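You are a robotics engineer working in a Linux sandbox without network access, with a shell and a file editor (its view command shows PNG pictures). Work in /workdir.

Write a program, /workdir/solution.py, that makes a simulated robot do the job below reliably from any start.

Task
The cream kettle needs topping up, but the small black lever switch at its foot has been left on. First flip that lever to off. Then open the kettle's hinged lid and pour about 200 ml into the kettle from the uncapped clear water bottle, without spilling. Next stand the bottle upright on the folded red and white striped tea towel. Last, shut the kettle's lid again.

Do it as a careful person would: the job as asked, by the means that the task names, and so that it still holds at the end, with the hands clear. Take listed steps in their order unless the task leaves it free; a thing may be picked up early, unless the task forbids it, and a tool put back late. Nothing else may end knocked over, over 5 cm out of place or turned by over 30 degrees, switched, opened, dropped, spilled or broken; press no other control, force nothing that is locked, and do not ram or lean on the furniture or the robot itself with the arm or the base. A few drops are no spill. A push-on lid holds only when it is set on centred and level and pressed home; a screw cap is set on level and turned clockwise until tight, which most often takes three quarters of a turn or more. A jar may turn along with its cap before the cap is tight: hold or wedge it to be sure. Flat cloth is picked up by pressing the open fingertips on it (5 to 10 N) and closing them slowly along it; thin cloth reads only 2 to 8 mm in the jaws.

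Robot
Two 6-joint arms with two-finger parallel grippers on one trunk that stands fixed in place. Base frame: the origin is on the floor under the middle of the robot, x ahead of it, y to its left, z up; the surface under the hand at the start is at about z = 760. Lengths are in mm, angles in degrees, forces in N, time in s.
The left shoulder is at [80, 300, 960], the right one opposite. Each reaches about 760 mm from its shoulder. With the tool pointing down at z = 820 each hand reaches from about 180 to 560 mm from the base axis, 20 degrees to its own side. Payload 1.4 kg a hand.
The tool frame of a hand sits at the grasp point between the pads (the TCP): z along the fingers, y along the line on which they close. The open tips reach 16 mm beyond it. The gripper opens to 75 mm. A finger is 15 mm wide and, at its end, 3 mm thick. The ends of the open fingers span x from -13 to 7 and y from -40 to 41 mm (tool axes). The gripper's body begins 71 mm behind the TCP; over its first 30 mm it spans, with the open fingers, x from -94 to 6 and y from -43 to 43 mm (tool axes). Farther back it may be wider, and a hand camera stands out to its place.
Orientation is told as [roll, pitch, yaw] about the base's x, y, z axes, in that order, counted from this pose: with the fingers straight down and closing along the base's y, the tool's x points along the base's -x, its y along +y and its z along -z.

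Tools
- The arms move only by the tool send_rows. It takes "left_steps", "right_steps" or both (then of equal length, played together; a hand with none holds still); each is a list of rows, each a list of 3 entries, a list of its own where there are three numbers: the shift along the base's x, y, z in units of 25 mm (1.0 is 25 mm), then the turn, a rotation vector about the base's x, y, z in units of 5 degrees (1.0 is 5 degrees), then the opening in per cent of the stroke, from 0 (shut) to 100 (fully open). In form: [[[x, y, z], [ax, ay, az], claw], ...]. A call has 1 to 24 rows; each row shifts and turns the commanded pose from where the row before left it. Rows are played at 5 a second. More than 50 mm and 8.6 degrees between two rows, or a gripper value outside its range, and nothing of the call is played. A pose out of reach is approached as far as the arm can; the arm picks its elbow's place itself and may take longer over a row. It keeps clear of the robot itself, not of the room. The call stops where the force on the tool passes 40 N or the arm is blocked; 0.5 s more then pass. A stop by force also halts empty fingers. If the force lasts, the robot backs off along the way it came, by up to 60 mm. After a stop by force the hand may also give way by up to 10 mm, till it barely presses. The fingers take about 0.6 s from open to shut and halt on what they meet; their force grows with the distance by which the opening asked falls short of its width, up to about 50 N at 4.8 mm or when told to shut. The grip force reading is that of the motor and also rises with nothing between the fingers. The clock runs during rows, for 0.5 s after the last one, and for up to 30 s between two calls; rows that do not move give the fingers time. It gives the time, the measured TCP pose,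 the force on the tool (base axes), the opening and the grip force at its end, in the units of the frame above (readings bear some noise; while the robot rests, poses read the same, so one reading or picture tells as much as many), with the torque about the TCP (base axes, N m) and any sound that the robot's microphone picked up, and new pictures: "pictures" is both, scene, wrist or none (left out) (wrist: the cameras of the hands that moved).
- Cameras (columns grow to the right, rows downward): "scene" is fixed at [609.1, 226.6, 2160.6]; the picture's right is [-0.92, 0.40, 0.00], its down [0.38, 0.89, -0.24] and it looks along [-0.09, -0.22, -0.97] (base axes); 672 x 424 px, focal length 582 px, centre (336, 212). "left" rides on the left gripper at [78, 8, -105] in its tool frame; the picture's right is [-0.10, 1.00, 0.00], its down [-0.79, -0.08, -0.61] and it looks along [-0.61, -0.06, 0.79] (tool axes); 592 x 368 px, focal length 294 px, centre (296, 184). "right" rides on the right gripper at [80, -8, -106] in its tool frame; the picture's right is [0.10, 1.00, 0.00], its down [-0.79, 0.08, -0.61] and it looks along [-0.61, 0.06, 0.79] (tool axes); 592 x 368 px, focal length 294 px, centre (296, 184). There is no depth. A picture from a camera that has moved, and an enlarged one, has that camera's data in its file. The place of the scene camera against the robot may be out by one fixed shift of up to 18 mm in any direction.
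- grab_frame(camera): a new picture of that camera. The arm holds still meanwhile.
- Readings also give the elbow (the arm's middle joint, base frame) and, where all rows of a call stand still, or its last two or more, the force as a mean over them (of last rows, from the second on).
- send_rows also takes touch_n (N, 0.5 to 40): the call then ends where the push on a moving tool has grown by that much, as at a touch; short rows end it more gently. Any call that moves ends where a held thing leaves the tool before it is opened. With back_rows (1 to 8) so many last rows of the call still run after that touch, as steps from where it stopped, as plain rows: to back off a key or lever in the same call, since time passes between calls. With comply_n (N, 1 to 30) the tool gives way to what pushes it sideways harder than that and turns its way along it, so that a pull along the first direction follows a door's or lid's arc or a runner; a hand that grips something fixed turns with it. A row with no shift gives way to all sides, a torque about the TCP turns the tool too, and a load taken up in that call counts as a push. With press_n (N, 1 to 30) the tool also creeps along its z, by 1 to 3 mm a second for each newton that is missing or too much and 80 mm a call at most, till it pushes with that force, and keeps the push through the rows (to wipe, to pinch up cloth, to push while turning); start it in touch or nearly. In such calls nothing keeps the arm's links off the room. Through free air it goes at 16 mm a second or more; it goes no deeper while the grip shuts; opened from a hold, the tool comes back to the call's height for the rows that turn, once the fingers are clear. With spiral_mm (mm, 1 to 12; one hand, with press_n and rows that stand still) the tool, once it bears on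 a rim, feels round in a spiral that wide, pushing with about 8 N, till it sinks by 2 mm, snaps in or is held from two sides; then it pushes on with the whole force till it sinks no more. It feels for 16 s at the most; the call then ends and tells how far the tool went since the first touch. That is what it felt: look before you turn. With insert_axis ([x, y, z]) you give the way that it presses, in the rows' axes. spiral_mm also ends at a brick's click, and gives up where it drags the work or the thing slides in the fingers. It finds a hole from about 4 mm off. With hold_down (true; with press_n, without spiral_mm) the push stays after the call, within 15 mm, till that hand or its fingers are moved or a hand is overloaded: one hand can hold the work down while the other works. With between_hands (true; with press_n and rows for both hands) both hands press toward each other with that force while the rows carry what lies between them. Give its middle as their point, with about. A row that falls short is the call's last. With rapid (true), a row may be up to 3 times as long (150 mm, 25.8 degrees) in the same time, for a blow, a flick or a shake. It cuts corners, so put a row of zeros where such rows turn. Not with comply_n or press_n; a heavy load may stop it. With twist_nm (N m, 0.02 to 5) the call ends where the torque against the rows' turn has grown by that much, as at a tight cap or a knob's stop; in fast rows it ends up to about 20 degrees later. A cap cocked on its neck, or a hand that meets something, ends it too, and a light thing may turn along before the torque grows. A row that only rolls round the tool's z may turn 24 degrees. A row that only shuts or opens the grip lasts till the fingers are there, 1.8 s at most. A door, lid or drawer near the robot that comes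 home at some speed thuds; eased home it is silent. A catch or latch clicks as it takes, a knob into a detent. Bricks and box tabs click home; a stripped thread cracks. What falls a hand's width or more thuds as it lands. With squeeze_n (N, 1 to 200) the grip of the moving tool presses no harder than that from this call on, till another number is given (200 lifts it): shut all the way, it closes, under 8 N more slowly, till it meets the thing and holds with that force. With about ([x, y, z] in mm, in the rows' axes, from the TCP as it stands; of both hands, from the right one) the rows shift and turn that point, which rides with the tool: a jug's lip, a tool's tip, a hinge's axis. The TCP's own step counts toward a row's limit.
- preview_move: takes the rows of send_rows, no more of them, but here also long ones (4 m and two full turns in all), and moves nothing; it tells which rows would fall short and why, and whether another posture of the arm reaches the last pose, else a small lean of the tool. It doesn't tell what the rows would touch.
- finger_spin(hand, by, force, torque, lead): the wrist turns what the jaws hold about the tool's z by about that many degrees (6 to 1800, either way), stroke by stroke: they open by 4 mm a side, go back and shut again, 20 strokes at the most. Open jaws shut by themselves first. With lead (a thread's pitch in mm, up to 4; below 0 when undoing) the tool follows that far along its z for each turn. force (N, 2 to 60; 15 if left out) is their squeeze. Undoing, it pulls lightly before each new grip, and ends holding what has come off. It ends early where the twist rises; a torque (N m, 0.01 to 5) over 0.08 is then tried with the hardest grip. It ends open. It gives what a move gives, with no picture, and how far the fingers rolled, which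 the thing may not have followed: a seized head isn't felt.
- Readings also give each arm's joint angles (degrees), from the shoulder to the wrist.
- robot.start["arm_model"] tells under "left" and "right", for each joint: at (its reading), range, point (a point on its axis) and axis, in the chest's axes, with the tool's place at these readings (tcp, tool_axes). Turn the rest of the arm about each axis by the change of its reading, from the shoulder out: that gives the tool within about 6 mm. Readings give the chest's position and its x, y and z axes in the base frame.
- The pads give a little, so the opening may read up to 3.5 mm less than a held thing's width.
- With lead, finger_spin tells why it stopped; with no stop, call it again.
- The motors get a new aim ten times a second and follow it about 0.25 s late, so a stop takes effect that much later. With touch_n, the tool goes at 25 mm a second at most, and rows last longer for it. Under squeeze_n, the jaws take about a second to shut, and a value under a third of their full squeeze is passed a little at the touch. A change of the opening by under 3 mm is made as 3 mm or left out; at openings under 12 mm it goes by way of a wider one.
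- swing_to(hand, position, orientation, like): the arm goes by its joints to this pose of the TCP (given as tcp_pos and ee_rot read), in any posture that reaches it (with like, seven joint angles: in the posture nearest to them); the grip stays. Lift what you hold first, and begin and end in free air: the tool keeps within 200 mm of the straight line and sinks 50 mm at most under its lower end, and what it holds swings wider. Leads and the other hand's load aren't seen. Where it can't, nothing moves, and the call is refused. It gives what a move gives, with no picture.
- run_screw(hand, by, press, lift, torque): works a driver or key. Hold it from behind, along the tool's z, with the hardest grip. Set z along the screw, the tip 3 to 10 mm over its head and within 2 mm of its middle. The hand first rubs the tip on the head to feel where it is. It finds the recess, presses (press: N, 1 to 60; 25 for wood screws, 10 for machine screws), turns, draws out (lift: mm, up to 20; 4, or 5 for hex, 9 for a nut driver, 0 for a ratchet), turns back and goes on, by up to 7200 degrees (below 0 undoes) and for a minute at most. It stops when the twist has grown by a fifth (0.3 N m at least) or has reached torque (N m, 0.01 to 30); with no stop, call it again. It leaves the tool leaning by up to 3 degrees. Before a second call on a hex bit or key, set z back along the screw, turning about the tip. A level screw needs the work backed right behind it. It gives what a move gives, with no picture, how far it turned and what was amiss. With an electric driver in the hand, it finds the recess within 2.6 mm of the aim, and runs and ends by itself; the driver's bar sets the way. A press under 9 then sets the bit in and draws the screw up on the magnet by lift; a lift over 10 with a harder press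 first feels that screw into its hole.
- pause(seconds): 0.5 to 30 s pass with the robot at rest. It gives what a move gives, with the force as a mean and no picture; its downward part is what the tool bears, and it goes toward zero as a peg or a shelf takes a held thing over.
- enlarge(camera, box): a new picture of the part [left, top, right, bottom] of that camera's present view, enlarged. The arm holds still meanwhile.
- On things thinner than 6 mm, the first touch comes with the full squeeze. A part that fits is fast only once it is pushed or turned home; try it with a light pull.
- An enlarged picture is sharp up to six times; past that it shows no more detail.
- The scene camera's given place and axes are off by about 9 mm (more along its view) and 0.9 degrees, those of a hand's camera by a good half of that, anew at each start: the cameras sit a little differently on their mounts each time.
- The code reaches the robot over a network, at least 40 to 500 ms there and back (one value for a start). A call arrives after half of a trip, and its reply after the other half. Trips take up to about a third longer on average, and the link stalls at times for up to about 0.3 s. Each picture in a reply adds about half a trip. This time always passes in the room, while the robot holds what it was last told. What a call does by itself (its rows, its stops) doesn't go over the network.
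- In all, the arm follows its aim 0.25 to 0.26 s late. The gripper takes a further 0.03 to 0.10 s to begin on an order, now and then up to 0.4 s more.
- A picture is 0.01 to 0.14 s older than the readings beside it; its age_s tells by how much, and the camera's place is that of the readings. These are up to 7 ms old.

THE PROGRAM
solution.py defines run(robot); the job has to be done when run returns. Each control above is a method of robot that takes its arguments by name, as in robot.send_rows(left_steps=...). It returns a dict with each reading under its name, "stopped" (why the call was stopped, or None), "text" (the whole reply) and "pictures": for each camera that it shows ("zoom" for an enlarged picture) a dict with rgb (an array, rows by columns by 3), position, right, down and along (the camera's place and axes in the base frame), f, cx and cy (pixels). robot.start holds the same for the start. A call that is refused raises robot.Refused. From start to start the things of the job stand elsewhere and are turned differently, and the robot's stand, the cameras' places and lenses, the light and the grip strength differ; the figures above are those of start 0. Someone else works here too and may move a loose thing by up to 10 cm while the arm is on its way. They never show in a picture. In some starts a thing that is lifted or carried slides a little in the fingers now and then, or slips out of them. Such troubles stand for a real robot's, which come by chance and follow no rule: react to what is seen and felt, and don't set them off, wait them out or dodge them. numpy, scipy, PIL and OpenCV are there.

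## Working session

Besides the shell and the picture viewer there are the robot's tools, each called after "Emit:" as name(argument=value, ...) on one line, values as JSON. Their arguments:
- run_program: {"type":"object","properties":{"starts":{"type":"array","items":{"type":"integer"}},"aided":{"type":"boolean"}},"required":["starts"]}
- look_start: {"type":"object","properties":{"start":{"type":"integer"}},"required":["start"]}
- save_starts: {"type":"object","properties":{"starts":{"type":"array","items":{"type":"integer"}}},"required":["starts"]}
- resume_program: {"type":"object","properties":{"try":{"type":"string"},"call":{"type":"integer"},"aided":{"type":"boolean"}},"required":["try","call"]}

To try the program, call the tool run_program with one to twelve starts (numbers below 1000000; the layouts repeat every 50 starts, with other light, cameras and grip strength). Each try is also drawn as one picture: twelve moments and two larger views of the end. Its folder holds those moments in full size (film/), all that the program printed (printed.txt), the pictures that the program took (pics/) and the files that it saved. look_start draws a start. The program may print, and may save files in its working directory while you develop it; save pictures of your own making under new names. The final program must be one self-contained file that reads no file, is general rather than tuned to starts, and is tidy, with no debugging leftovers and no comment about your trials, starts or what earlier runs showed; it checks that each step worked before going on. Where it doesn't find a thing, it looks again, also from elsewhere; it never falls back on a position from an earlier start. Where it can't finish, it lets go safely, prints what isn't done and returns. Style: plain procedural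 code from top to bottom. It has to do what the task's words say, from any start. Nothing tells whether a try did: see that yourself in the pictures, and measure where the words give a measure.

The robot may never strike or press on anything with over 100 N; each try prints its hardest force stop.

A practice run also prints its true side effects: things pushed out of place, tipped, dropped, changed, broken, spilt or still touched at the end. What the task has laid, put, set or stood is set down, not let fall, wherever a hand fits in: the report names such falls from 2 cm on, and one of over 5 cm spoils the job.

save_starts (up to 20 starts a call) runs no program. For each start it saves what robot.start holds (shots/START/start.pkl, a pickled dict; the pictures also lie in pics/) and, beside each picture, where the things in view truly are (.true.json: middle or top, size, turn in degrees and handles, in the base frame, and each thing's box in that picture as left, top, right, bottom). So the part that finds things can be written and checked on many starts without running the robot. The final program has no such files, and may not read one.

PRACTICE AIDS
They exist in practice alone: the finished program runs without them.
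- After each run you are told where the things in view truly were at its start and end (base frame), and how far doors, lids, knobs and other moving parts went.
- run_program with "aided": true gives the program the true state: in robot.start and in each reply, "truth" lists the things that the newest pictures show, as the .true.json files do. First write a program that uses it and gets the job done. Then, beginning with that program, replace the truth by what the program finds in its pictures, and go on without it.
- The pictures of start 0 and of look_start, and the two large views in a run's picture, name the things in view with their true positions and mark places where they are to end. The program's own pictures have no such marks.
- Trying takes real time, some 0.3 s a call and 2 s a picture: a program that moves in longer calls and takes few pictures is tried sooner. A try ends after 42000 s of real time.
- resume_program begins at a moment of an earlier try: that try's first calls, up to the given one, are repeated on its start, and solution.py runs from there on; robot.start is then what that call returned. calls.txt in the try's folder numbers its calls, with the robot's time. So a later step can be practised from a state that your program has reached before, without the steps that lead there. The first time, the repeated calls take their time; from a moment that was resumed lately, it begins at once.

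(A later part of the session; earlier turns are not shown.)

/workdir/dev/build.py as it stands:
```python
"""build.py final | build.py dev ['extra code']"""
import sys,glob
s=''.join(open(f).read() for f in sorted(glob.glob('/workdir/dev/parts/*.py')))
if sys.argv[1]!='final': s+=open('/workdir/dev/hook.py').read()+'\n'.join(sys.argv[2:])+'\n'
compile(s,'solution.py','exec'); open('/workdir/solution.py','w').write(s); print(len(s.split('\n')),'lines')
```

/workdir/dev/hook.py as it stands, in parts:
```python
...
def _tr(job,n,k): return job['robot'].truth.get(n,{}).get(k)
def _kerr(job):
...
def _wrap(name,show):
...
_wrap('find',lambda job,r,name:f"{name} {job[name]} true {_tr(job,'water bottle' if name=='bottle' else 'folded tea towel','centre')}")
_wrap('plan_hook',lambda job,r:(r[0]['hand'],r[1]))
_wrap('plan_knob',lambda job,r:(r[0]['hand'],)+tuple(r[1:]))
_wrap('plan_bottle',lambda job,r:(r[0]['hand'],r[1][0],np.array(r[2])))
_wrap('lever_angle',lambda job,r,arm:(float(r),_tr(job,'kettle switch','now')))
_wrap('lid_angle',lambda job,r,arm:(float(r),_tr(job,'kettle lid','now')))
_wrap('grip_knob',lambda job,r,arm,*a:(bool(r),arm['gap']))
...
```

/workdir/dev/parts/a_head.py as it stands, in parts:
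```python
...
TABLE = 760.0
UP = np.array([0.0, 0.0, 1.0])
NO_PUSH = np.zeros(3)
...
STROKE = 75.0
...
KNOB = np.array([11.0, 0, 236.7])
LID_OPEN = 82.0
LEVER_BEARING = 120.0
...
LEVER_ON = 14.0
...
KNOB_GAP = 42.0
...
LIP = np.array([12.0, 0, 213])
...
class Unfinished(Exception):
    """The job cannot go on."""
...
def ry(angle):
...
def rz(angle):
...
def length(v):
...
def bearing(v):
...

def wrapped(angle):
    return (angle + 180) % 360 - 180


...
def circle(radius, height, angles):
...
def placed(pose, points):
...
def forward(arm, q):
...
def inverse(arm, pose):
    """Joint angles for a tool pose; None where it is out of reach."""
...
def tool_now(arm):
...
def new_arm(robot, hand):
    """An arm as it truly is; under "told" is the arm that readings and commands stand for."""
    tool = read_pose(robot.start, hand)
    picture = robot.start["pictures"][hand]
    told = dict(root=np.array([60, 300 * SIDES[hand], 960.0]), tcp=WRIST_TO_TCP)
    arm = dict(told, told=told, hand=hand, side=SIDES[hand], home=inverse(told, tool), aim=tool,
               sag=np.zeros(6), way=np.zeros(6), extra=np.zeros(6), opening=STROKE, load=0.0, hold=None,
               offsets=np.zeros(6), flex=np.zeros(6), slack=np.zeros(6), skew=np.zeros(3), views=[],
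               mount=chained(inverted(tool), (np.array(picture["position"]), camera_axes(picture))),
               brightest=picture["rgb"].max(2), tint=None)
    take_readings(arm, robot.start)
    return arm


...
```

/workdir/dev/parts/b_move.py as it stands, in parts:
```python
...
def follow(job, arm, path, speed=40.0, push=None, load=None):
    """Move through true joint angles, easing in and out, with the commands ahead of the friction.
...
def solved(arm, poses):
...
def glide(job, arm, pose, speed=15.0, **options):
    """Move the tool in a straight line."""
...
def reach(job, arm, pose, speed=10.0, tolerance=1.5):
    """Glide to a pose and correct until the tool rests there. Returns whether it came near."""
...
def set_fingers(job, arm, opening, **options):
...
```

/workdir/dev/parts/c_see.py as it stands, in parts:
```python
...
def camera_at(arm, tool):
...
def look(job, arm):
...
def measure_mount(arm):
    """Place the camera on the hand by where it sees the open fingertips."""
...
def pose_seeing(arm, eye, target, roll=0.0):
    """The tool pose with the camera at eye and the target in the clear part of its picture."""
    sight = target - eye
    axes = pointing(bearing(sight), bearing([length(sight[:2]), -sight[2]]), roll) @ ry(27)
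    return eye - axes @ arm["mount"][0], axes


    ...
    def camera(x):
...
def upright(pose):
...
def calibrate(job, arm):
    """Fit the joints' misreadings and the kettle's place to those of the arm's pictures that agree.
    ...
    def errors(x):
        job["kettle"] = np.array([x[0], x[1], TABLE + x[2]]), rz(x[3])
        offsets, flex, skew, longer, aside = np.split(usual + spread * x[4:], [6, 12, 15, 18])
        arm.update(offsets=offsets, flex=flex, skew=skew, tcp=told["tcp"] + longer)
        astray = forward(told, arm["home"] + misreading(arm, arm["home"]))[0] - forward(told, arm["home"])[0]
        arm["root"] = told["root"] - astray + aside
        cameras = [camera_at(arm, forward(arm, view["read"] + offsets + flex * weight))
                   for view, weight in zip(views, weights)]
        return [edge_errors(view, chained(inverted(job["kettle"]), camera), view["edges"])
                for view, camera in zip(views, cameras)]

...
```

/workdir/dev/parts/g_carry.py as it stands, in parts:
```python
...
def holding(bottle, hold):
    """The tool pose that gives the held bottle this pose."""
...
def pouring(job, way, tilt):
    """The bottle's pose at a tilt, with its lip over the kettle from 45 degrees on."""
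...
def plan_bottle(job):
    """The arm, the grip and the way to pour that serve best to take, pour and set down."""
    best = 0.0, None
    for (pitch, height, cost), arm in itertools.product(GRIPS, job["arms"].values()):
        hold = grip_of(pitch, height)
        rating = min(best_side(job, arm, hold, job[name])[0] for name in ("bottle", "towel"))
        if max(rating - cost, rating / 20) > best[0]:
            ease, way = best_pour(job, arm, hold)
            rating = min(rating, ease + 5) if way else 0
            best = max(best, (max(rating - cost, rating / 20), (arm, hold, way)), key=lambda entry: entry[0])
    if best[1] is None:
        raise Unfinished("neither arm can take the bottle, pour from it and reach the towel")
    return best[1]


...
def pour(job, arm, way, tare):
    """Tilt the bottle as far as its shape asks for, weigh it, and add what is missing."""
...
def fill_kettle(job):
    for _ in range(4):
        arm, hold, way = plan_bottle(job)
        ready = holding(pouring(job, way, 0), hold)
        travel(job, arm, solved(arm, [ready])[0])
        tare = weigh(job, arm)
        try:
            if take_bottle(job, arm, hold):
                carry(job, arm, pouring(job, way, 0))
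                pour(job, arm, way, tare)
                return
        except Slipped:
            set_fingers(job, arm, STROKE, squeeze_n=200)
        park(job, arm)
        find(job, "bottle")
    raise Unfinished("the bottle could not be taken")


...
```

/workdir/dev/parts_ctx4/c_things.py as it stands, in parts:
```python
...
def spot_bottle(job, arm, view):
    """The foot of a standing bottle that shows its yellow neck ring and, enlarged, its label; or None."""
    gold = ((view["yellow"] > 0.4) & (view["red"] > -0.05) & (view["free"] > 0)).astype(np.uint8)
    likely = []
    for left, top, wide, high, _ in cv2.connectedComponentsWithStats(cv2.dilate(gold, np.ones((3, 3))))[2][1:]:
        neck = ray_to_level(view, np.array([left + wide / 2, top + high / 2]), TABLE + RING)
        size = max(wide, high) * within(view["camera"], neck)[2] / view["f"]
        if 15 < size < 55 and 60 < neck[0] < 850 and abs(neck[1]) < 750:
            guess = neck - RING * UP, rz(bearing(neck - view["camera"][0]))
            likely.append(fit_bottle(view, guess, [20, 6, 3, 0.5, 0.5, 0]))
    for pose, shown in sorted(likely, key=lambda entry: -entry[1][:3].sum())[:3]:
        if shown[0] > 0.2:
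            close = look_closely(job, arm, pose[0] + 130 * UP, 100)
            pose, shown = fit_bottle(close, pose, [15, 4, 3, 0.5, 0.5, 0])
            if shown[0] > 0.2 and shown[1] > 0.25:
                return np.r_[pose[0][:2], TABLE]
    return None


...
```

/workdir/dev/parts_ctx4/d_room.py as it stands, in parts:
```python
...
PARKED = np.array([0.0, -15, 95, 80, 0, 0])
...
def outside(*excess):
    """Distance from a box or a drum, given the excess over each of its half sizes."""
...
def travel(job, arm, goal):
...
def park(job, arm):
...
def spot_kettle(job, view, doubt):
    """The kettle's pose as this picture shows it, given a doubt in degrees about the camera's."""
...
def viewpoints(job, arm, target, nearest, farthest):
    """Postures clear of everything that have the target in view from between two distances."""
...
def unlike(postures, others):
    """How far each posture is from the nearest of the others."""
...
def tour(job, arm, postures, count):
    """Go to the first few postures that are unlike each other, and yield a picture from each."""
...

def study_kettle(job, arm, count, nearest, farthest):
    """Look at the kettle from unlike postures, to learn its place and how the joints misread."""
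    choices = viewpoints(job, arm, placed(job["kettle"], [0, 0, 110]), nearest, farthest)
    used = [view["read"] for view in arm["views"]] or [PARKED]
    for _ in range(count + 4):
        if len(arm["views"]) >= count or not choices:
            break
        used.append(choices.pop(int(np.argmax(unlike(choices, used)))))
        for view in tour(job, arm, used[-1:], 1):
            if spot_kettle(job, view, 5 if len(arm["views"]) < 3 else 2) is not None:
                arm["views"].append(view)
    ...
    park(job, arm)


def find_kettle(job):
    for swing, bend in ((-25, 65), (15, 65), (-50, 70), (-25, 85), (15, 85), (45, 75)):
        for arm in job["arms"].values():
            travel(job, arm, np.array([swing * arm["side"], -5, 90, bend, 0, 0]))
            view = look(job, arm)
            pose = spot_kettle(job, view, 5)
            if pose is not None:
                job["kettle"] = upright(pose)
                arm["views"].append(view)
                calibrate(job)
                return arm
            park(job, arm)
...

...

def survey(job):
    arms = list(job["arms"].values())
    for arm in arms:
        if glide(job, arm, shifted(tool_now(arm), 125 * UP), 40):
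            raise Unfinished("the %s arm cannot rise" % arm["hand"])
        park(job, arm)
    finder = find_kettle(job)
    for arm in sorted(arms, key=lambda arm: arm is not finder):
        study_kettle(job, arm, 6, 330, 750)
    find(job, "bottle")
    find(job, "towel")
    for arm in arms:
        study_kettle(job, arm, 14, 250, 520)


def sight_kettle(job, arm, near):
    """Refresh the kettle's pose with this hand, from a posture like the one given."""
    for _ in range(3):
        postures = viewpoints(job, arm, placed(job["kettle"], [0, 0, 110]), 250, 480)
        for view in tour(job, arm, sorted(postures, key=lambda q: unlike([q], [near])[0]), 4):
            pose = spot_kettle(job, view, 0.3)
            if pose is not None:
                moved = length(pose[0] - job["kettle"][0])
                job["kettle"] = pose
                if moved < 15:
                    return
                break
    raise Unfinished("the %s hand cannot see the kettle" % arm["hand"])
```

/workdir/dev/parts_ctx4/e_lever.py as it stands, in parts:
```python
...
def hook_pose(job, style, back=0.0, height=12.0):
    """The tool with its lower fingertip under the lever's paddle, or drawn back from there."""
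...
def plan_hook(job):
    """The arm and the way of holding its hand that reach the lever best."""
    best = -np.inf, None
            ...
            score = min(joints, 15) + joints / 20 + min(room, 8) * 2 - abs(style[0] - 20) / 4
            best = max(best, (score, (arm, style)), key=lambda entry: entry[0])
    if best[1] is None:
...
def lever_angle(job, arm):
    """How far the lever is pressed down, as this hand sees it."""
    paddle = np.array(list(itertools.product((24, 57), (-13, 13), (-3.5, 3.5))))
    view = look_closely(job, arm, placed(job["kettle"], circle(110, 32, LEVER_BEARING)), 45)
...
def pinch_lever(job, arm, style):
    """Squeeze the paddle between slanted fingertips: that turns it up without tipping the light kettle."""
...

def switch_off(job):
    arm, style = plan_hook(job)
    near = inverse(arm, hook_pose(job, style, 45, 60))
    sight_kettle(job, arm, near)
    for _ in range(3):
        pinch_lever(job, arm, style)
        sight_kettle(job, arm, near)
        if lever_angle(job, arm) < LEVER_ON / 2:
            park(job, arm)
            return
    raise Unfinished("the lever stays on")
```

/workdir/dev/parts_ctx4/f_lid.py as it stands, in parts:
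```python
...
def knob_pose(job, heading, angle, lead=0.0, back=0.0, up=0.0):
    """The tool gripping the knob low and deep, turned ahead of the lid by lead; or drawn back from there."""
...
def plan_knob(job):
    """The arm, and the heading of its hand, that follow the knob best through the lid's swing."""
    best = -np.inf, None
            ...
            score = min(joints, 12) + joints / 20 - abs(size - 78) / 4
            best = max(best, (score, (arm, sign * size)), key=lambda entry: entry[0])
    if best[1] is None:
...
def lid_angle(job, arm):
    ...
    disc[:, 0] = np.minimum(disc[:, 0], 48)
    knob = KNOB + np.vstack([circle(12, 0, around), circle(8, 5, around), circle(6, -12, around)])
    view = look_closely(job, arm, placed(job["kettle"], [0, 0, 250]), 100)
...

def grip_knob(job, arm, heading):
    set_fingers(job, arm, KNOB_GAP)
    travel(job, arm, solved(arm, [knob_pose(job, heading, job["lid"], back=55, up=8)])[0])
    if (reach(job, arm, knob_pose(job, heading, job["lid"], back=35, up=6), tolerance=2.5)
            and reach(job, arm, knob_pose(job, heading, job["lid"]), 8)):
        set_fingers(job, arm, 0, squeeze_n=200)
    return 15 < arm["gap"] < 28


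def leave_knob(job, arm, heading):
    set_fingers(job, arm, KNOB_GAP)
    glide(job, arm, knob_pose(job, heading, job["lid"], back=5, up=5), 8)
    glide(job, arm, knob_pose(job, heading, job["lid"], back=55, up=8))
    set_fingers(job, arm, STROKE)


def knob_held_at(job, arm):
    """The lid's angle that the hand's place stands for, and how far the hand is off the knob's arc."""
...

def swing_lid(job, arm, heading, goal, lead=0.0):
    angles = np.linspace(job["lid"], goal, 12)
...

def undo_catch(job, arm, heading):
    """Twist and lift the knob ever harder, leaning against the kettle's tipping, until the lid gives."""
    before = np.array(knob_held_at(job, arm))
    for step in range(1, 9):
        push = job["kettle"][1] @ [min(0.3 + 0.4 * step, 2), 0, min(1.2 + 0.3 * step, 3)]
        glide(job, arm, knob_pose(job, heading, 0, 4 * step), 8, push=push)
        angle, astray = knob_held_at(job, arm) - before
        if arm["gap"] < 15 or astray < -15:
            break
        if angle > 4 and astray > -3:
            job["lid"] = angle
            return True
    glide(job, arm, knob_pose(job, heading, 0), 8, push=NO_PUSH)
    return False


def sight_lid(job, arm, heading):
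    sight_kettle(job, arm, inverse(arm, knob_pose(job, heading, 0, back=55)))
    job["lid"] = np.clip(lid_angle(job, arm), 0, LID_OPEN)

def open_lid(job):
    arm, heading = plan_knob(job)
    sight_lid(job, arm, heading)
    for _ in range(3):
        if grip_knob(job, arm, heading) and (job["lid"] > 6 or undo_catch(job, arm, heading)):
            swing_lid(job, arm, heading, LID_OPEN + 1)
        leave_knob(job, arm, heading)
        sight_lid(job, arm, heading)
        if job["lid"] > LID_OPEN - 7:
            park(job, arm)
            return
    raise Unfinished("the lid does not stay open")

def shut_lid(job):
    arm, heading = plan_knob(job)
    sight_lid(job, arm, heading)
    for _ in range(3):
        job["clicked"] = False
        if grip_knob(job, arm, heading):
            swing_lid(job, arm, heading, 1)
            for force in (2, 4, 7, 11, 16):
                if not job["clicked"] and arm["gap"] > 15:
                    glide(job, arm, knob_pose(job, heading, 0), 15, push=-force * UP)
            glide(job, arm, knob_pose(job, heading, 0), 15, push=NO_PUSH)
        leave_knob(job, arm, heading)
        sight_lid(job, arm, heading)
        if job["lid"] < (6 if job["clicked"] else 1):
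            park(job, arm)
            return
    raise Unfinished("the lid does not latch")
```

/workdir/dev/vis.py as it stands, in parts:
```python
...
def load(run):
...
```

```bash
cd /workdir/dev; cat > ed.py <<'E'
def sub(f,a,b,n=1):
    p='/workdir/dev/parts/'+f; s=open(p).read(); assert a in s,(f,a); open(p,'w').write(s.replace(a,b) if n==0 else s.replace(a,b,n))
def put(f,name,new):
    """replace top-level function `name` (new may be '' or several functions)"""
    import re
    p='/workdir/dev/parts/'+f; s=open(p).read(); m=re.search(r'^def %s\(.*?(?=^def |^# ----|\Z)'%name,s,re.S|re.M); assert m,name
    tail=s[m.end():]; new=new.strip('\n')
    open(p,'w').write(s[:m.start()]+(new+('\n\n\n' if tail else '\n') if new else '')+tail)
E
python3 - <<'E'
from ed import *
sub('a_head.py','''def wrapped(angle):''','''def elevation(v):
    return bearing([length(v[:2]), v[2]])


def wrapped(angle):''')
sub('a_head.py','views=[],','views=[], kettle=None,')
sub('c_see.py','bearing([length(sight[:2]), -sight[2]])','-elevation(sight)')
sub('c_see.py','''        job["kettle"] = np.array([x[0], x[1], TABLE + x[2]]), rz(x[3])''','''        job["kettle"] = arm["kettle"] = np.array([x[0], x[1], TABLE + x[2]]), rz(x[3])''')
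put('c_see.py','upright','')
D='d_room.py'
put(D,'study_kettle','''
def learn_from(job, arm, view):
    """Add a picture of the kettle to the arm's calibration; begin afresh if the kettle has been moved."""
    sure = len(arm["views"]) >= 3
    pose = spot_kettle(job, view, 2 if sure else 5)
    if pose is not None:
        if sure and length((pose[0] - arm["kettle"][0])[:2]) > 35:
            arm["views"].clear()
        arm["views"].append(view)
        job["kettle"] = pose
        measure_mount(arm)
        calibrate(job, arm)


def study_kettle(job, arm, count, nearest, farthest):
    """Look at the kettle from unlike postures, to learn its place and how the joints misread."""
    used = [view["read"] for view in arm["views"]] or [PARKED]
    for _ in range(2 * count):
        choices = viewpoints(job, arm, placed(job["kettle"], [0, 0, 110]), nearest, farthest)
        if len(arm["views"]) >= count or not choices:
            break
        used.append(choices[int(np.argmax(unlike(choices, used)))])
        for view in tour(job, arm, used[-1:], 1):
            learn_from(job, arm, view)
    park(job, arm)
''')
put(D,'find_kettle','''
def find_kettle(job):
    for swing, bend in ((-25, 65), (15, 65), (-50, 70), (-25, 85), (15, 85), (45, 75)):
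        for arm in job["arms"].values():
            travel(job, arm, np.array([swing * arm["side"], -5, 90, bend, 0, 0]))
            learn_from(job, arm, look(job, arm))
            if arm["views"]:
                return arm
            park(job, arm)
    raise Unfinished("the kettle was not found")
''')
put(D,'find','''
def observe(job, target, read, misfit, nearest, farthest):
    """Look at a place with the free hands until read makes something of a picture; else return None.

    misfit rates the way from that place to the camera.
    """
    options = []
    for arm in job["arms"].values():
        def cost(q):
            return misfit(camera_at(arm, forward(arm, q))[0] - target) + abs(q[5]) / 5

        if arm["hold"] is None:
            postures = sorted(viewpoints(job, arm, target, nearest, farthest), key=cost)
            options += [(cost(q), arm, postures) for q in postures[:1]]
    for _, arm, postures in sorted(options, key=lambda option: option[0]):
        readings = (read(job, arm, view) for view in tour(job, arm, postures, 2))
        found = next((reading for reading in readings if reading is not None), None)
        park(job, arm)
        if found is not None:
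            return found
    return None


def find(job, name):
    """Search for the bottle or the towel, first where it was last seen."""
    spot, height, slope = (spot_bottle, 190, 25) if name == "bottle" else (spot_towel, 60, 70)
    places = [(400, 60), (350, 300), (350, -300), (600, 150), (600, -150), (180, 520), (180, -520)]
    if job[name] is not None:
        places.insert(0, job[name][:2])
    job[name] = None
    for place in places:
        job[name] = observe(job, np.r_[place, TABLE + height], spot,
                            lambda way: abs(elevation(way) - slope) + abs(length(way) - 400) / 10, 260, 650)
        if job[name] is not None:
            return
    raise Unfinished("the %s was not found" % name)


def examine(job, part, bearings, angle_of):
    """The angle of a moving part of the kettle, seen from low down along one of its bearings."""
    target = placed(job["kettle"], [0, 0, 100 + part[2] / 3])

    def misfit(way):
        line = np.linspace(placed(job["kettle"], part), target + way, 30) - job["bottle"]
        hidden = outside(length(line[:, :2]) - 32, line[:, 2] - LIP[2]).min() < 35
        askew = abs(wrapped(bearing(way @ job["kettle"][1]) - np.array(bearings))).min()
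        return askew + abs(elevation(line[-1] - line[0]) - 8) + length(way) / 20 + 99 * hidden

    def read(job, arm, view):
        pose = spot_kettle(job, view, 0.3)
        if pose is None:
            return None
        job["kettle"] = pose
        return angle_of(job, arm)

    angle = observe(job, target, read, misfit, 280, 600)
    if angle is None:
        raise Unfinished("the kettle is out of sight")
    return angle
''')
put(D,'survey','''
def survey(job):
    arms = list(job["arms"].values())
    for arm in arms:
        place, axes = tool_now(arm)
        if glide(job, arm, (place + 130 * UP, ry(-15) @ axes), 40):
            raise Unfinished("the %s arm cannot rise" % arm["hand"])
        park(job, arm)
    finder = find_kettle(job)
    for arm in sorted(arms, key=lambda arm: arm is not finder):
        study_kettle(job, arm, 6, 330, 750)
    find(job, "bottle")
    find(job, "towel")
    for arm in arms:
        study_kettle(job, arm, 12, 250, 520)
''')
put(D,'sight_kettle','''
def sight_kettle(job, arm, near):
    """Refresh the kettle's pose with this hand, from a posture like the one given. Returns whether it stayed put."""
    postures = viewpoints(job, arm, placed(job["kettle"], [0, 0, 110]), 250, 520)
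    for view in tour(job, arm, sorted(postures, key=lambda q: unlike([q], [near])[0]), 4):
        pose = spot_kettle(job, view, 0.3)
        if pose is not None:
            before, job["kettle"] = job["kettle"], pose
            return length(pose[0] - before[0]) < 15
    raise Unfinished("the %s hand cannot see the kettle" % arm["hand"])


def face_kettle(job, plan):
    """Make a plan, and make sure with the hand that it names that the kettle is where the plan has it."""
    for _ in range(4):
        arm, pose, choice = plan(job)
        if sight_kettle(job, arm, inverse(arm, pose)):
            return arm, choice
        park(job, arm)
    raise Unfinished("the kettle does not stay in place")
''')
L='e_lever.py'
sub(L,'"""The arm and the way of holding its hand that reach the lever best."""','"""The arm that reaches the lever best, a pose on its way, and how it holds its hand."""')
sub(L,'(score, (arm, style))','(score, (arm, hook_pose(job, style, 45, 60), style))')
sub(L,'(24, 57)','(24, 54)')
put(L,'switch_off','''
def switch_off(job):
    for _ in range(3):
        arm, style = face_kettle(job, plan_hook)
        pinch_lever(job, arm, style)
        park(job, arm)
        sides = LEVER_BEARING - 75, LEVER_BEARING + 75
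        if examine(job, circle(110, 32, LEVER_BEARING), sides, lever_angle) < LEVER_ON / 2:
            return
    raise Unfinished("the lever stays on")
''')
F='f_lid.py'
sub(F,'"""The arm, and the heading of its hand, that follow the knob best through the lid\'s swing."""','"""The arm that follows the knob best through the lid\'s swing, a pose on its way, and its hand\'s heading."""')
sub(F,'(score, (arm, sign * size))','(score, (arm, knob_pose(job, sign * size, 0, back=55), sign * size))')
sub(F,'np.vstack([circle(12, 0, around), circle(8, 5, around), circle(6, -12, around)])','np.vstack([circle(r, z, around) for r, z in ((6, -12), (12.5, -1), (12.5, 4), (7, 8.5))])')
put(F,'grip_knob','''
def grip_knob(job, arm, heading):
    """Go to the knob with the fingers half open and shut them. Returns whether they hold it."""
    set_fingers(job, arm, KNOB_GAP)
    travel(job, arm, solved(arm, [knob_pose(job, heading, job["lid"], back=55, up=8)])[0])
    return (reach(job, arm, knob_pose(job, heading, job["lid"], back=35, up=6), tolerance=2.5)
            and close_on_knob(job, arm, heading))


def close_on_knob(job, arm, heading):
    if reach(job, arm, knob_pose(job, heading, job["lid"]), 8):
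        set_fingers(job, arm, 0, squeeze_n=200)
    return 15 < arm["gap"] < 28
''')
put(F,'leave_knob','''
def leave_knob(job, arm, heading):
    set_fingers(job, arm, KNOB_GAP)
    glide(job, arm, knob_pose(job, heading, job["lid"], back=5, up=5), 8)
    glide(job, arm, knob_pose(job, heading, job["lid"], back=55, up=8))
    set_fingers(job, arm, STROKE)
    park(job, arm)
''')
put(F,'swing_lid','''
def swing_lid(job, arm, heading, goal):
    path = [knob_pose(job, heading, angle) for angle in np.linspace(job["lid"], goal, 12)[1:]]
    follow(job, arm, solved(arm, path), 8, push=NO_PUSH)
    job["lid"] = np.clip(knob_held_at(job, arm)[0], 0, LID_OPEN)
''')
put(F,'undo_catch','''
def undo_catch(job, arm, heading):
    """Twist and lift the knob ever harder, leaning against the kettle's tipping, until the lid gives.

    The twist turns the knob in the fingers, so they let go of it afterwards.
    """
    before = np.array(knob_held_at(job, arm))
    for step in range(1, 11):
        push = job["kettle"][1] @ [min(0.3 + 0.4 * step, 2), 0, 1.2 + 0.3 * step]
        glide(job, arm, knob_pose(job, heading, 0, min(4 * step, 28)), 8, push=push)
        angle, astray = knob_held_at(job, arm) - before
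        if arm["gap"] < 15 or astray < -15 or (angle > 5 and astray > -3):
            break
    glide(job, arm, tool_now(arm), 8, push=NO_PUSH)
    set_fingers(job, arm, KNOB_GAP)
    job["lid"] = LID_AJAR
    return angle > 5
''')
put(F,'sight_lid','''
def sight_lid(job):
    """How far the lid is open. It rests only shut, on its catch or nearly upright."""
    angle = examine(job, [0, 0, 230], (-90, 90), lid_angle)
    job["lid"] = np.clip(job["lid"], LID_OPEN - 7, LID_OPEN) if angle > 45 else np.clip(angle, 0, LID_AJAR)
    return job["lid"]
''')
put(F,'open_lid','''
def open_lid(job):
    for _ in range(4):
        arm, heading = face_kettle(job, plan_knob)
        if grip_knob(job, arm, heading) and undo_catch(job, arm, heading) and close_on_knob(job, arm, heading):
            swing_lid(job, arm, heading, LID_OPEN + 1)
        leave_knob(job, arm, heading)
        if sight_lid(job) > 45:
            return
    raise Unfinished("the lid does not stay open")
''')
put(F,'shut_lid','''
def shut_lid(job):
    sight_lid(job)
    for _ in range(4):
        arm, heading = face_kettle(job, plan_knob)
        job["clicked"] = False
        if grip_knob(job, arm, heading):
            swing_lid(job, arm, heading, 1)
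            for force in (2, 4, 7, 11, 16):
                if not job["clicked"] and arm["gap"] > 15:
                    glide(job, arm, knob_pose(job, heading, 0), 15, push=-force * UP)
            glide(job, arm, knob_pose(job, heading, 0), 15, push=NO_PUSH)
        leave_knob(job, arm, heading)
        if sight_lid(job) < (45 if job["clicked"] else 1):
            return
    raise Unfinished("the lid does not latch")
''')
sub('a_head.py','LID_OPEN = 82.0','LID_AJAR = 3.0\nLID_OPEN = 82.0')
sub('c_things.py','''        if shown[0] > 0.2:
''','''        if shown[0] > 0.15:
''')
sub('c_things.py','if shown[0] > 0.2 and shown[1] > 0.25:','if shown[0] > 0.3 and shown[1] > 0.13 and shown[1] + shown[2] > 0.22 and shown[3] > 0.45:')
G='g_carry.py'
sub(G,'"""The arm, the grip and the way to pour that serve best to take, pour and set down."""','"""The arm that serves best to take, pour and set down; its pose before the pour; its grip and way to pour."""')
sub(G,'''            best = max(best, (max(rating - cost, rating / 20), (arm, hold, way)), key=lambda entry: entry[0])
    if best[1] is None:
        raise Unfinished("neither arm can take the bottle, pour from it and reach the towel")
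    return best[1]''','''            best = max(best, (max(rating - cost, rating / 20), (arm, hold, way)), key=lambda entry: entry[0])
    if best[1] is None:
        raise Unfinished("neither arm can take the bottle, pour from it and reach the towel")
    arm, hold, way = best[1]
    return arm, holding(pouring(job, way, 0), hold), (hold, way)''')
sub(G,'''        arm, hold, way = plan_bottle(job)
        ready = holding(pouring(job, way, 0), hold)
        travel(job, arm, solved(arm, [ready])[0])
''','''        arm, (hold, way) = face_kettle(job, plan_bottle)
        travel(job, arm, solved(arm, [holding(pouring(job, way, 0), hold)])[0])
''')
s=open('hook.py').read()
s=s.replace("_wrap('plan_hook',lambda job,r:(r[0]['hand'],r[1]))","_wrap('plan_hook',lambda job,r:(r[0]['hand'],r[2]))").replace("(r[0]['hand'],)+tuple(r[1:])","(r[0]['hand'],r[2])").replace("r[1][0],np.array(r[2])","r[2][0][0],np.array(r[2][1])")
s=s.replace("(float(r),_tr(job,'kettle switch','now'))","(arm['hand'],float(r),_tr(job,'kettle switch','now'),_kerr(job))").replace("(float(r),_tr(job,'kettle lid','now'))","(arm['hand'],float(r),_tr(job,'kettle lid','now'),_kerr(job))")
open('hook.py','w').write(s)
E
grep -n "upright(" parts/*.py; cat t21.py; cat > t30.py <<'E'
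from dv import *
import collections
Ls=pickle.load(open('layouts.pkl','rb'))
for l in Ls: print(l[0],np.round(l[1][:2]),round(l[2]),np.round(l[3][:2]),np.round(l[4][:2]),end=' | ' if l[0]%2==0 else '\n')
E
python3 t30.py
```

```text
from dv import *
B=np.array([497.2,300,760]); ims=[]
for n,job,arm,v,T in views('022_start12'):
    if 6<n<112:
        uv=pixels(v,v['camera'],B+[[0,0,198],[0,0,64]]); vis=sample(v['free'],uv)
        if vis.max()>0.5:
            p,sh=fit_bottle(v,(B,rz(bearing(B-v['camera'][0]))),[20,6,3,.5,.5,0])
            u=uv[0].round().astype(int); w=v['yellow'][max(u[1]-8,0):u[1]+8,max(u[0]-8,0):u[0]+8]
            print(n,arm['hand'][0],round(v['f']),v['camera'][0].round(),vis.round(),(p[0]-B).round(),(sh*100).round(),'maxyellow',round(float(w.max()),2) if w.size else None)
0 [ 700. -110.] 90 [534. 203.] [ 405. -193.] | 1 [ 650. -110.] 90 [401.  95.] [ 386. -161.]
2 [ 650. -110.] 90 [426. 171.] [352. -23.] | 3 [467. 452.] 135 [161. 554.] [234. 209.]
4 [650. -10.] 90 [381. 254.] [355. -71.] | 5 [ 650. -110.] 90 [504. 159.] [ 326. -114.]
6 [650. -60.] 90 [379. 222.] [353. -75.] | 7 [700. -60.] 90 [422. 118.] [365. -66.]
8 [700. -60.] 90 [453. 167.] [418. -34.] | 9 [ 600. -110.] 90 [352. 111.] [323. -99.]
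10 [ 650. -110.] 90 [349.  73.] [ 380. -121.] | 11 [700. -60.] 90 [429. 187.] [404. -97.]
12 [650. -10.] 90 [500. 289.] [371. -29.] | 13 [ 600. -110.] 90 [410. 216.] [310. -40.]
14 [650. -60.] 90 [425.  92.] [ 336. -122.] | 15 [600. -60.] 90 [417. 238.] [ 274. -114.]
16 [650. -10.] 90 [395. 207.] [379. -32.] | 17 [644. 134.] 135 [284. 148.] [ 513. -127.]
18 [650. -60.] 90 [362.  99.] [ 337. -141.] | 19 [600. -60.] 90 [400. 181.] [ 298. -163.]
20 [ 700. -110.] 90 [541. 182.] [ 381. -154.] | 21 [700. -60.] 90 [526. 251.] [413. -44.]
22 [650. -60.] 90 [360. 181.] [393.  -7.] | 23 [700. -60.] 90 [478. 167.] [368.   2.]
24 [650. -10.] 90 [355. 248.] [379. -12.] | 25 [600. -60.] 90 [450. 229.] [ 336. -104.]
26 [ 650. -110.] 90 [354.  46.] [ 371. -162.] | 27 [650. -10.] 90 [342. 215.] [344. -23.]
28 [ 650. -110.] 90 [421. 159.] [360. -92.] | 29 [650. -60.] 90 [409. 198.] [377. -42.]
30 [ 700. -110.] 90 [541. 144.] [ 414. -161.] | 31 [650. -10.] 90 [393. 130.] [356. -95.]
32 [714.  63.] 135 [329.  54.] [ 448. -115.] | 33 [650. -10.] 90 [421. 238.] [344. -10.]
34 [600. -60.] 90 [341. 224.] [279. -79.] | 35 [ 700. -110.] 90 [525. 198.] [368. -31.]
36 [ 700. -110.] 90 [539. 119.] [ 369. -169.] | 37 [600. -60.] 90 [297.  89.] [ 330. -128.]
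38 [650. -60.] 90 [413. 151.] [ 357. -108.] | 39 [ 650. -110.] 90 [387.  62.] [ 336. -107.]
40 [650. -60.] 90 [352. 175.] [327. -82.] | 41 [ 600. -110.] 90 [305.  48.] [ 289. -130.]
42 [650. -60.] 90 [493. 240.] [397.  54.] | 43 [600. -10.] 90 [431. 211.] [304. -61.]
44 [714.  63.] 135 [327.  53.] [ 479. -142.] | 45 [714.  63.] 135 [354. -28.] [ 493. -165.]
46 [700. -60.] 90 [520. 255.] [ 397. -107.] | 47 [ 650. -110.] 90 [415.  -6.] [ 327. -175.]
48 [700. -60.] 90 [457. 166.] [ 396. -118.] | 49 [600. -60.] 90 [401. 110.] [301. -85.]
```

```bash
cd /workdir/dev; python3 build.py dev "$(cat dry.txt)"; python3 -m pyflakes ../solution.py 2>&1 | head
```

```text
1595 lines
python3.13: No module named pyflakes
```

Emit:
run_program(starts=[1,12,26], aided=true)

```text
start 1: the program ran to its end; ended at 670 s after 281 calls; force stops 0; side effects: none; picture: runs/023_start1/film.png
truly, at the start (base frame, mm): kettle switch middle [554.0, -165.0, 789.0], turned to 14.0 degrees (shut 0.0, open 14.0); kettle lid middle [651.0, -113.0, 975.0], turned to -0.0 degrees (shut 0.0, open 82.0); water bottle middle [401.0, 95.0, 866.0], turned -129.0 degrees; kettle middle [650.0, -141.0, 874.0], turned -90.0 degrees; folded tea towel middle [386.0, -161.0, 768.0], turned 0.0 degrees; lid middle [400.0, -350.0, 766.0], turned -90.0 degrees; dial middle [480.0, -450.0, 808.0], turned to 0.0 degrees (shut 0.0, open 355.0); teaspoon middle [540.0, -220.0, 767.0], turned -78.0 degrees; kitchen timer middle [480.0, -450.0, 777.0], turned -90.0 degrees; coffee jar middle [350.0, -500.0, 841.0], turned -90.0 degrees; sponge middle [590.0, -510.0, 776.0]; kettle base middle [650.0, -110.0, 771.0], turned -90.0 degrees; table ironing board middle [715.0, 250.0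, 768.0], turned -90.0 degrees; creased handkerchief middle [718.0, 247.0, 777.0], its own corners [[576.0, 385.0, 778.0], [578.0, 126.0, 780.0], [843.0, 120.0, 777.0], [841.0, 379.0, 781.0]], 100% lying open; mobile phone middle [575.0, 575.0, 765.0], turned 76.0 degrees; spray bottle trigger middle [714.0, -474.0, 985.0], turned to -0.0 degrees (shut 0.0, open 20.0)
truly, at the end (base frame, mm): kettle switch middle [555.0, -164.0, 798.0], turned to 0.0 degrees (shut 0.0, open 14.0); kettle lid middle [652.0, -163.0, 1032.0], turned to 81.9 degrees (shut 0.0, open 82.0); water bottle middle [381.0, -171.0, 883.0], turned -112.0 degrees; kettle middle [652.0, -142.0, 874.0], turned -91.0 degrees; folded tea towel middle [386.0, -161.0, 768.0], turned 0.0 degrees; lid middle [400.0, -350.0, 766.0], turned -90.0 degrees; teaspoon middle [540.0, -220.0, 767.0], turned -78.0 degrees; dial middle [480.0, -450.0, 808.0], turned to 0.0 degrees (shut 0.0, open 355.0); lid middle [350.0, -500.0, 913.0], turned -90.0 degrees; kitchen timer middle [480.0, -450.0, 777.0], turned -90.0 degrees; coffee jar middle [350.0, -500.0, 841.0], turned -90.0 degrees; kettle base middle [650.0, -110.0, 771.0], turned -90.0 degrees; sponge middle [590.0, -510.0, 776.0]; spray bottle trigger middle [714.0, -474.0, 985.0], turned to -0.0 degrees (shut 0.0, open 20.0)
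truly, parts that move: kettle switch turns from 0 (shut) to 14 (open) degrees: 14 at the start, -0 to 14 on the way, 0 at the end; kettle lid turns from 0 (shut) to 82 (open) degrees: -0 at the start, -0 to 82 on the way, 81.9 at the end; dial turns from 0 (shut) to 355 (open) degrees: 0 at the start, 0 to 0 on the way, 0 at the end; spray bottle trigger turns from 0 (shut) to 20 (open) degrees: -0 at the start, -0 to -0 on the way, -0 at the end; desk fan vanes turns from 0 (shut) to 180 (open) degrees: 0 at the start, 0 to 0 on the way, 0 at the end; desk fan speed dial turns from 0 (shut) to 120 (open) degrees: 0 at the start, 0 to 0 on the way, 0 at the end
About -45 ml went into the kettle instead of 19.
Stopped: no clear way for the right arm. Not done: stand the bottle on the towel; shut the lid.
The right hand is not clear: no clear way for the right arm.

start 12: the program ran to its end; ended at 521 s after 217 calls; force stops 0; side effects: none; picture: runs/023_start12/film.png
truly, at the start (base frame, mm): kettle switch middle [554.0, -65.0, 789.0], turned to 14.0 degrees (shut 0.0, open 14.0); kettle lid middle [651.0, -13.0, 975.0], turned to -0.0 degrees (shut 0.0, open 82.0); water bottle middle [500.0, 289.0, 866.0], turned 24.0 degrees; kettle middle [650.0, -41.0, 874.0], turned -90.0 degrees; folded tea towel middle [371.0, -29.0, 768.0], turned 20.0 degrees; lid middle [350.0, -400.0, 913.0], turned -90.0 degrees; coffee jar middle [350.0, -400.0, 841.0], turned -90.0 degrees; dial middle [480.0, -350.0, 808.0], turned to 0.0 degrees (shut 0.0, open 355.0); lid middle [400.0, -250.0, 766.0], turned -90.0 degrees; kitchen timer middle [480.0, -350.0, 777.0], turned -90.0 degrees; teaspoon middle [540.0, -120.0, 767.0], turned -78.0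 degrees; sponge middle [590.0, -410.0, 776.0]; spray bottle trigger middle [714.0, -374.0, 985.0], turned to -0.0 degrees (shut 0.0, open 20.0); spray bottle middle [720.0, -410.0, 895.0], turned -80.0 degrees; kettle base middle [650.0, -10.0, 771.0], turned -90.0 degrees; creased handkerchief middle [718.0, 347.0, 777.0], its own corners [[576.0, 485.0, 778.0], [578.0, 226.0, 780.0], [843.0, 220.0, 777.0], [841.0, 479.0, 781.0]], 100% lying open
truly, at the end (base frame, mm): kettle switch middle [553.0, -62.0, 798.0], turned to 0.0 degrees (shut 0.0, open 14.0); kettle lid middle [650.0, -61.0, 1032.0], turned to 82.0 degrees (shut 0.0, open 82.0); water bottle middle [500.0, 289.0, 866.0], turned 24.0 degrees; kettle middle [650.0, -39.0, 874.0], turned -91.0 degrees; folded tea towel middle [371.0, -29.0, 768.0], turned 20.0 degrees; lid middle [350.0, -400.0, 913.0], turned -90.0 degrees; coffee jar middle [350.0, -400.0, 841.0], turned -90.0 degrees; dial middle [480.0, -350.0, 808.0], turned to 0.0 degrees (shut 0.0, open 355.0); lid middle [400.0, -250.0, 766.0], turned -90.0 degrees; kitchen timer middle [480.0, -350.0, 777.0], turned -90.0 degrees; sponge middle [590.0, -410.0, 776.0]
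truly, parts that move: kettle switch turns from 0 (shut) to 14 (open) degrees: 14 at the start, -0 to 14 on the way, 0 at the end; kettle lid turns from 0 (shut) to 82 (open) degrees: -0 at the start, -0 to 82 on the way, 82 at the end; dial turns from 0 (shut) to 355 (open) degrees: 0 at the start, 0 to 0 on the way, 0 at the end; spray bottle trigger turns from 0 (shut) to 20 (open) degrees: -0 at the start, -0 to -0 on the way, -0 at the end; desk fan vanes turns from 0 (shut) to 180 (open) degrees: 0 at the start, 0 to 0 on the way, 0 at the end; desk fan speed dial turns from 0 (shut) to 120 (open) degrees: 0 at the start, 0 to 0 on the way, 0 at the end
Stopped: no clear way for the left arm. Not done: pour the water; stand the bottle on the towel; shut the lid.

start 26: the program ran to its end; ended at 503 s after 188 calls; force stops 0; side effects: none; picture: runs/023_start26/film.png
truly, at the start (base frame, mm): kettle switch middle [554.0, -165.0, 789.0], turned to 14.0 degrees (shut 0.0, open 14.0); kettle lid middle [651.0, -113.0, 975.0], turned to -0.0 degrees (shut 0.0, open 82.0); water bottle middle [354.0, 46.0, 866.0], turned -6.0 degrees; kettle middle [650.0, -141.0, 874.0], turned -90.0 degrees; folded tea towel middle [371.0, -162.0, 768.0], turned 66.0 degrees; lid middle [400.0, -350.0, 766.0], turned -90.0 degrees; dial middle [480.0, -450.0, 808.0], turned to 0.0 degrees (shut 0.0, open 355.0); teaspoon middle [540.0, -220.0, 767.0], turned -78.0 degrees; kitchen timer middle [480.0, -450.0, 777.0], turned -90.0 degrees; lid middle [350.0, -500.0, 913.0], turned -90.0 degrees; coffee jar middle [350.0, -500.0, 841.0], turned -90.0 degrees; sponge middle [590.0, -510.0, 776.0]; kettle base middle [650.0, -110.0, 771.0], turned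 -90.0 degrees; table ironing board middle [715.0, 250.0, 768.0], turned -90.0 degrees; creased handkerchief middle [718.0, 247.0, 777.0], its own corners [[576.0, 385.0, 778.0], [578.0, 126.0, 780.0], [843.0, 120.0, 777.0], [841.0, 379.0, 781.0]], 100% lying open; mobile phone middle [575.0, 575.0, 765.0], turned 76.0 degrees
truly, at the end (base frame, mm): kettle switch middle [558.0, -163.0, 798.0], turned to 0.0 degrees (shut 0.0, open 14.0); kettle lid middle [655.0, -161.0, 1032.0], turned to 82.0 degrees (shut 0.0, open 82.0); water bottle middle [354.0, 46.0, 866.0], turned -6.0 degrees; kettle middle [655.0, -139.0, 874.0], turned -90.0 degrees; folded tea towel middle [371.0, -162.0, 768.0], turned 66.0 degrees; lid middle [350.0, -500.0, 913.0], turned -90.0 degrees; coffee jar middle [350.0, -500.0, 841.0], turned -90.0 degrees; lid middle [400.0, -350.0, 766.0], turned -90.0 degrees; dial middle [480.0, -450.0, 808.0], turned to 0.0 degrees (shut 0.0, open 355.0); kitchen timer middle [480.0, -450.0, 777.0], turned -90.0 degrees; teaspoon middle [540.0, -220.0, 767.0], turned -78.0 degrees
truly, parts that move: kettle switch turns from 0 (shut) to 14 (open) degrees: 14 at the start, -0 to 14 on the way, 0 at the end; kettle lid turns from 0 (shut) to 82 (open) degrees: -0 at the start, -0 to 82 on the way, 82 at the end; dial turns from 0 (shut) to 355 (open) degrees: 0 at the start, 0 to 0 on the way, 0 at the end; spray bottle trigger turns from 0 (shut) to 20 (open) degrees: -0 at the start, -0 to -0 on the way, -0 at the end; desk fan vanes turns from 0 (shut) to 180 (open) degrees: 0 at the start, 0 to 0 on the way, 0 at the end; desk fan speed dial turns from 0 (shut) to 120 (open) degrees: 0 at the start, 0 to 0 on the way, 0 at the end
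Stopped: no clear way for the right arm. Not done: pour the water; stand the bottle on the towel; shut the lid.
```

```bash
cd /workdir/runs; cat 023_start1/out.txt | cut -c1-190 | head -90; tail -1 023_start12/out.txt 023_start26/out.txt 2>/dev/null
```

```text
  6- 18    44 study_kettle left 6 Kerr [-0.1 -2.1  0.1] -0.3 tilt 0 off [-0.   0.   0.4 -0.7 -1.   1. ]
 18- 39   100 study_kettle right 6 Kerr [ 3.5 -1.9  0.2] -0.2 tilt 0 off [ 0.  -0.7  0.4 -3.2 -1.2 -0.8]
 39- 44   110 find bottle [410.6  98.4 760. ] true [401.0, 95.0, 866.0]
 44- 53   133 find towel [ 381. -159.  777.] true [386.0, -161.0, 768.0]
 53- 82   212 study_kettle left 12 Kerr [-3.4 -0.3  0.2] 0.2 tilt 0 off [ 0.  -0.1 -1.4  0.5 -1.   0.8]
 82-103   267 study_kettle right 12 Kerr [ 2.5 -1.  -0.3] -0.3 tilt 0 off [-0.  -0.4 -0.1 -2.9 -1.3 -0.3]
  0-103   267 survey =====
103-103   267 plan_hook ('right', (20, 33, -90))
103-110   279 sight_kettle right [ 35.  37. 123. -49. -38. -62.] Kerr [ 2.8 -0.2 -0.1] -0.8 tilt 0
118-119   296 set_fingers (26.4, 4.6)
119-120   298 set_fingers (24.1, 18.6)
   ! 121 send_rows None ['heard: click']
120-121   299 set_fingers (17.1, 27.1)
131-132   321 lever_angle ('left', 0.0, 0.0, 'Kerr [-2.7 -1.7 -3.5] 0.2 tilt 0')
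103-133   327 switch_off =====
133-133   327 plan_knob ('right', -80)
133-135   331 sight_kettle right [ 16.  20. 115.  -8.   4.  -2.] Kerr [ 2.3 -0.  -1.1] -0.8 tilt 0
140-141   343 set_fingers (21.8, 57.1)
135-141   343 grip_knob (True, 21.8)
141-141   343 knob_held_at (array([0.3, 1.2]), 21.8)
142-142   345 knob_held_at (array([0.7, 2.1]), 21.8)
143-143   347 knob_held_at (array([1.1, 2.9]), 21.8)
144-144   349 knob_held_at (array([1.4, 4.4]), 21.5)
145-145   351 knob_held_at (array([1.7, 5.6]), 21.2)
146-146   353 knob_held_at (array([7.5, 6.7]), 21.2)
151-152   366 set_fingers (21.8, 56.8)
156-156   388 knob_held_at (array([81.3,  2.8]), 21.8)
164-165   406 lid_angle ('right', 86.0, 81.9, 'Kerr [-0.8 -0.4  0.3] 0.7 tilt 0')
133-166   411 open_lid =====
166-166   411 plan_bottle ('right', array([86.5,  0. , 27.5]), array([302.7,  60. ,  60. ]))
166-168   417 sight_kettle right [ 30.  20. 115.  -6. -23.  18.] Kerr [ 3.   0.5 -0.2] 0.8 tilt 0
170-178   440 weigh 23
181-182   447 sight_bottle True Berr [5.9 4.9 3.7] tilt 0.0/0
185-186   452 sight_bottle True Berr [5.6 4.  3.9] tilt 0.0/0
188-189   455 sight_bottle True Berr [4.2 4.1 3.3] tilt 0.0/0
190-191   461 set_fingers (56.8, 15.5)
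191-192   462 set_fingers (56.3, 16.2)
   MOVED 193 water bottle [401.0, 95.0, 867.0] [402.0, 94.0, 909.0] 0
   MOVED 195 water bottle [402.0, 94.0, 913.0] [572.0, 14.0, 1012.0] 2
195-196   474 check_hold [82.9  2.3 31.2] [-53.2  -0.1 -21.3] Berr [7.2 2.2 1.2] tilt 2.7/2 gap 56.0
   MOVED 197 water bottle [572.0, 14.0, 1012.0] [574.0, 9.0, 1006.0] 1
   MOVED 199 water bottle [574.0, 9.0, 1003.0] [571.0, 7.0, 988.0] 3
   MOVED 200 water bottle [571.0, 7.0, 988.0] [575.0, 11.0, 1000.0] 1
   MOVED 201 water bottle [575.0, 11.0, 1000.0] [572.0, 8.0, 990.0] 3
   MOVED 202 water bottle [572.0, 8.0, 990.0] [575.0, 11.0, 997.0] 1
   MOVED 203 water bottle [575.0, 11.0, 997.0] [572.0, 8.0, 990.0] 3
   MOVED 205 water bottle [575.0, 10.0, 997.0] [572.0, 8.0, 988.0] 3
198-206   495 weigh 441
206-207   495 check_hold [82.9  2.3 31.3] [-53.2  -0.1 -21.3] Berr [7.2 3.3 0.4] tilt 1.8/3 gap 56.0
   MOVED 208 water bottle [572.0, 8.0, 989.0] [582.0, -3.0, 984.0] 28
   MOVED 209 water bottle [582.0, -3.0, 984.0] [584.0, -9.0, 1006.0] 55
207-209   503 tip 0.0->55.0 is 54.4 lip [ 22.4  13.8 298.1] None real 6
209-210   504 tip 55.0->56.0 is 55.8 lip [ 23.3  13.6 297.6] None real 2
210-212   511 tip 56.0->60.0 is 60.2 lip [ 23.   13.1 294.2] None real 5
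   MOVED 213 water bottle [582.0, -4.0, 1011.0] [592.0, -18.0, 996.0] 46
212-213   512 tip 60.2->45.0 is 45.0 lip [ 22.5  11.1 302.5] None real 3
   MOVED 214 water bottle [592.0, -18.0, 996.0] [572.0, 11.0, 997.0] 2
213-214   518 tip 45.0->0.0 is 0.5 lip [112.2  70.3 344.2] None real 9
   MOVED 217 water bottle [572.0, 9.0, 1000.0] [575.0, 12.0, 1008.0] 1
   MOVED 219 water bottle [572.0, 10.0, 1002.0] [575.0, 13.0, 1011.0] 1
   MOVED 220 water bottle [575.0, 13.0, 1011.0] [572.0, 10.0, 1000.0] 2
   MOVED 222 water bottle [574.0, 12.0, 1007.0] [571.0, 10.0, 999.0] 2
215-223   538 weigh 465
223-224   538 check_hold [81.8  3.  32.4] [-52.8  -0.1 -22.2] Berr [7.6 2.3 1.9] tilt 1.0/1 gap 56.0
   MOVED 225 water bottle [572.0, 11.0, 1001.0] [580.0, -2.0, 995.0] 28
   MOVED 226 water bottle [580.0, -2.0, 995.0] [584.0, -7.0, 1011.0] 56
224-226   545 tip 0.0->55.0 is 54.4 lip [ 24.2  14.1 304.7] None real 6
227-228   547 tip 55.0->56.0 is 55.9 lip [ 22.6  13.3 298.4] None real 2
228-230   554 tip 56.0->60.0 is 59.9 lip [ 23.3  13.2 291.9] None real 5
   MOVED 231 water bottle [581.0, -5.0, 1007.0] [590.0, -18.0, 991.0] 47
230-231   556 tip 59.9->45.0 is 45.2 lip [ 22.3  11.9 298.8] None real 3
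   MOVED 232 water bottle [590.0, -18.0, 991.0] [573.0, 12.0, 998.0] 3
231-232   561 tip 45.0->0.0 is 0.7 lip [112.4  69.5 345.7] None real 8
   MOVED 235 water bottle [572.0, 8.0, 996.0] [575.0, 11.0, 1005.0] 1
   MOVED 236 water bottle [575.0, 11.0, 1005.0] [571.0, 8.0, 997.0] 3
   MOVED 237 water bottle [571.0, 8.0, 997.0] [575.0, 11.0, 1006.0] 1
   MOVED 238 water bottle [575.0, 11.0, 1006.0] [571.0, 9.0, 997.0] 2
   MOVED 239 water bottle [571.0, 9.0, 997.0] [574.0, 11.0, 1007.0] 1
   MOVED 240 water bottle [574.0, 11.0, 1007.0] [571.0, 8.0, 999.0] 2
233-241   581 weigh 488
241-242   581 check_hold [82.1  3.  32.2] [-52.8  -0.  -22.2] Berr [7.2 2.  2.2] tilt 0.4/2 gap 56.0
   MOVED 243 water bottle [572.0, 9.0, 1000.0] [581.0, -3.0, 996.0] 28
   MOVED 244 water bottle [581.0, -3.0, 996.0] [583.0, -6.0, 1012.0] 55
242-244   588 tip 0.0->55.0 is 54.1 lip [ 24.9  15.4 306.7] None real 6
246-247   592 tip 55.0->56.0 is 55.8 lip [ 23.8  12.9 295.5] None real 2
247-249   598 tip 56.0->60.0 is 59.9 lip [ 23.7  12.5 289.1] None real 6
   MOVED 250 water bottle [581.0, -5.0, 1005.0] [591.0, -18.0, 989.0] 47
249-250   600 tip 59.9->45.0 is 45.5 lip [ 22.2  11.4 295.9] None real 3
   MOVED 251 water bottle [591.0, -18.0, 989.0] [573.0, 10.0, 999.0] 3
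250-251   605 tip 45.0->0.0 is 0.7 lip [110.9  69.4 346.4] None real 8
```

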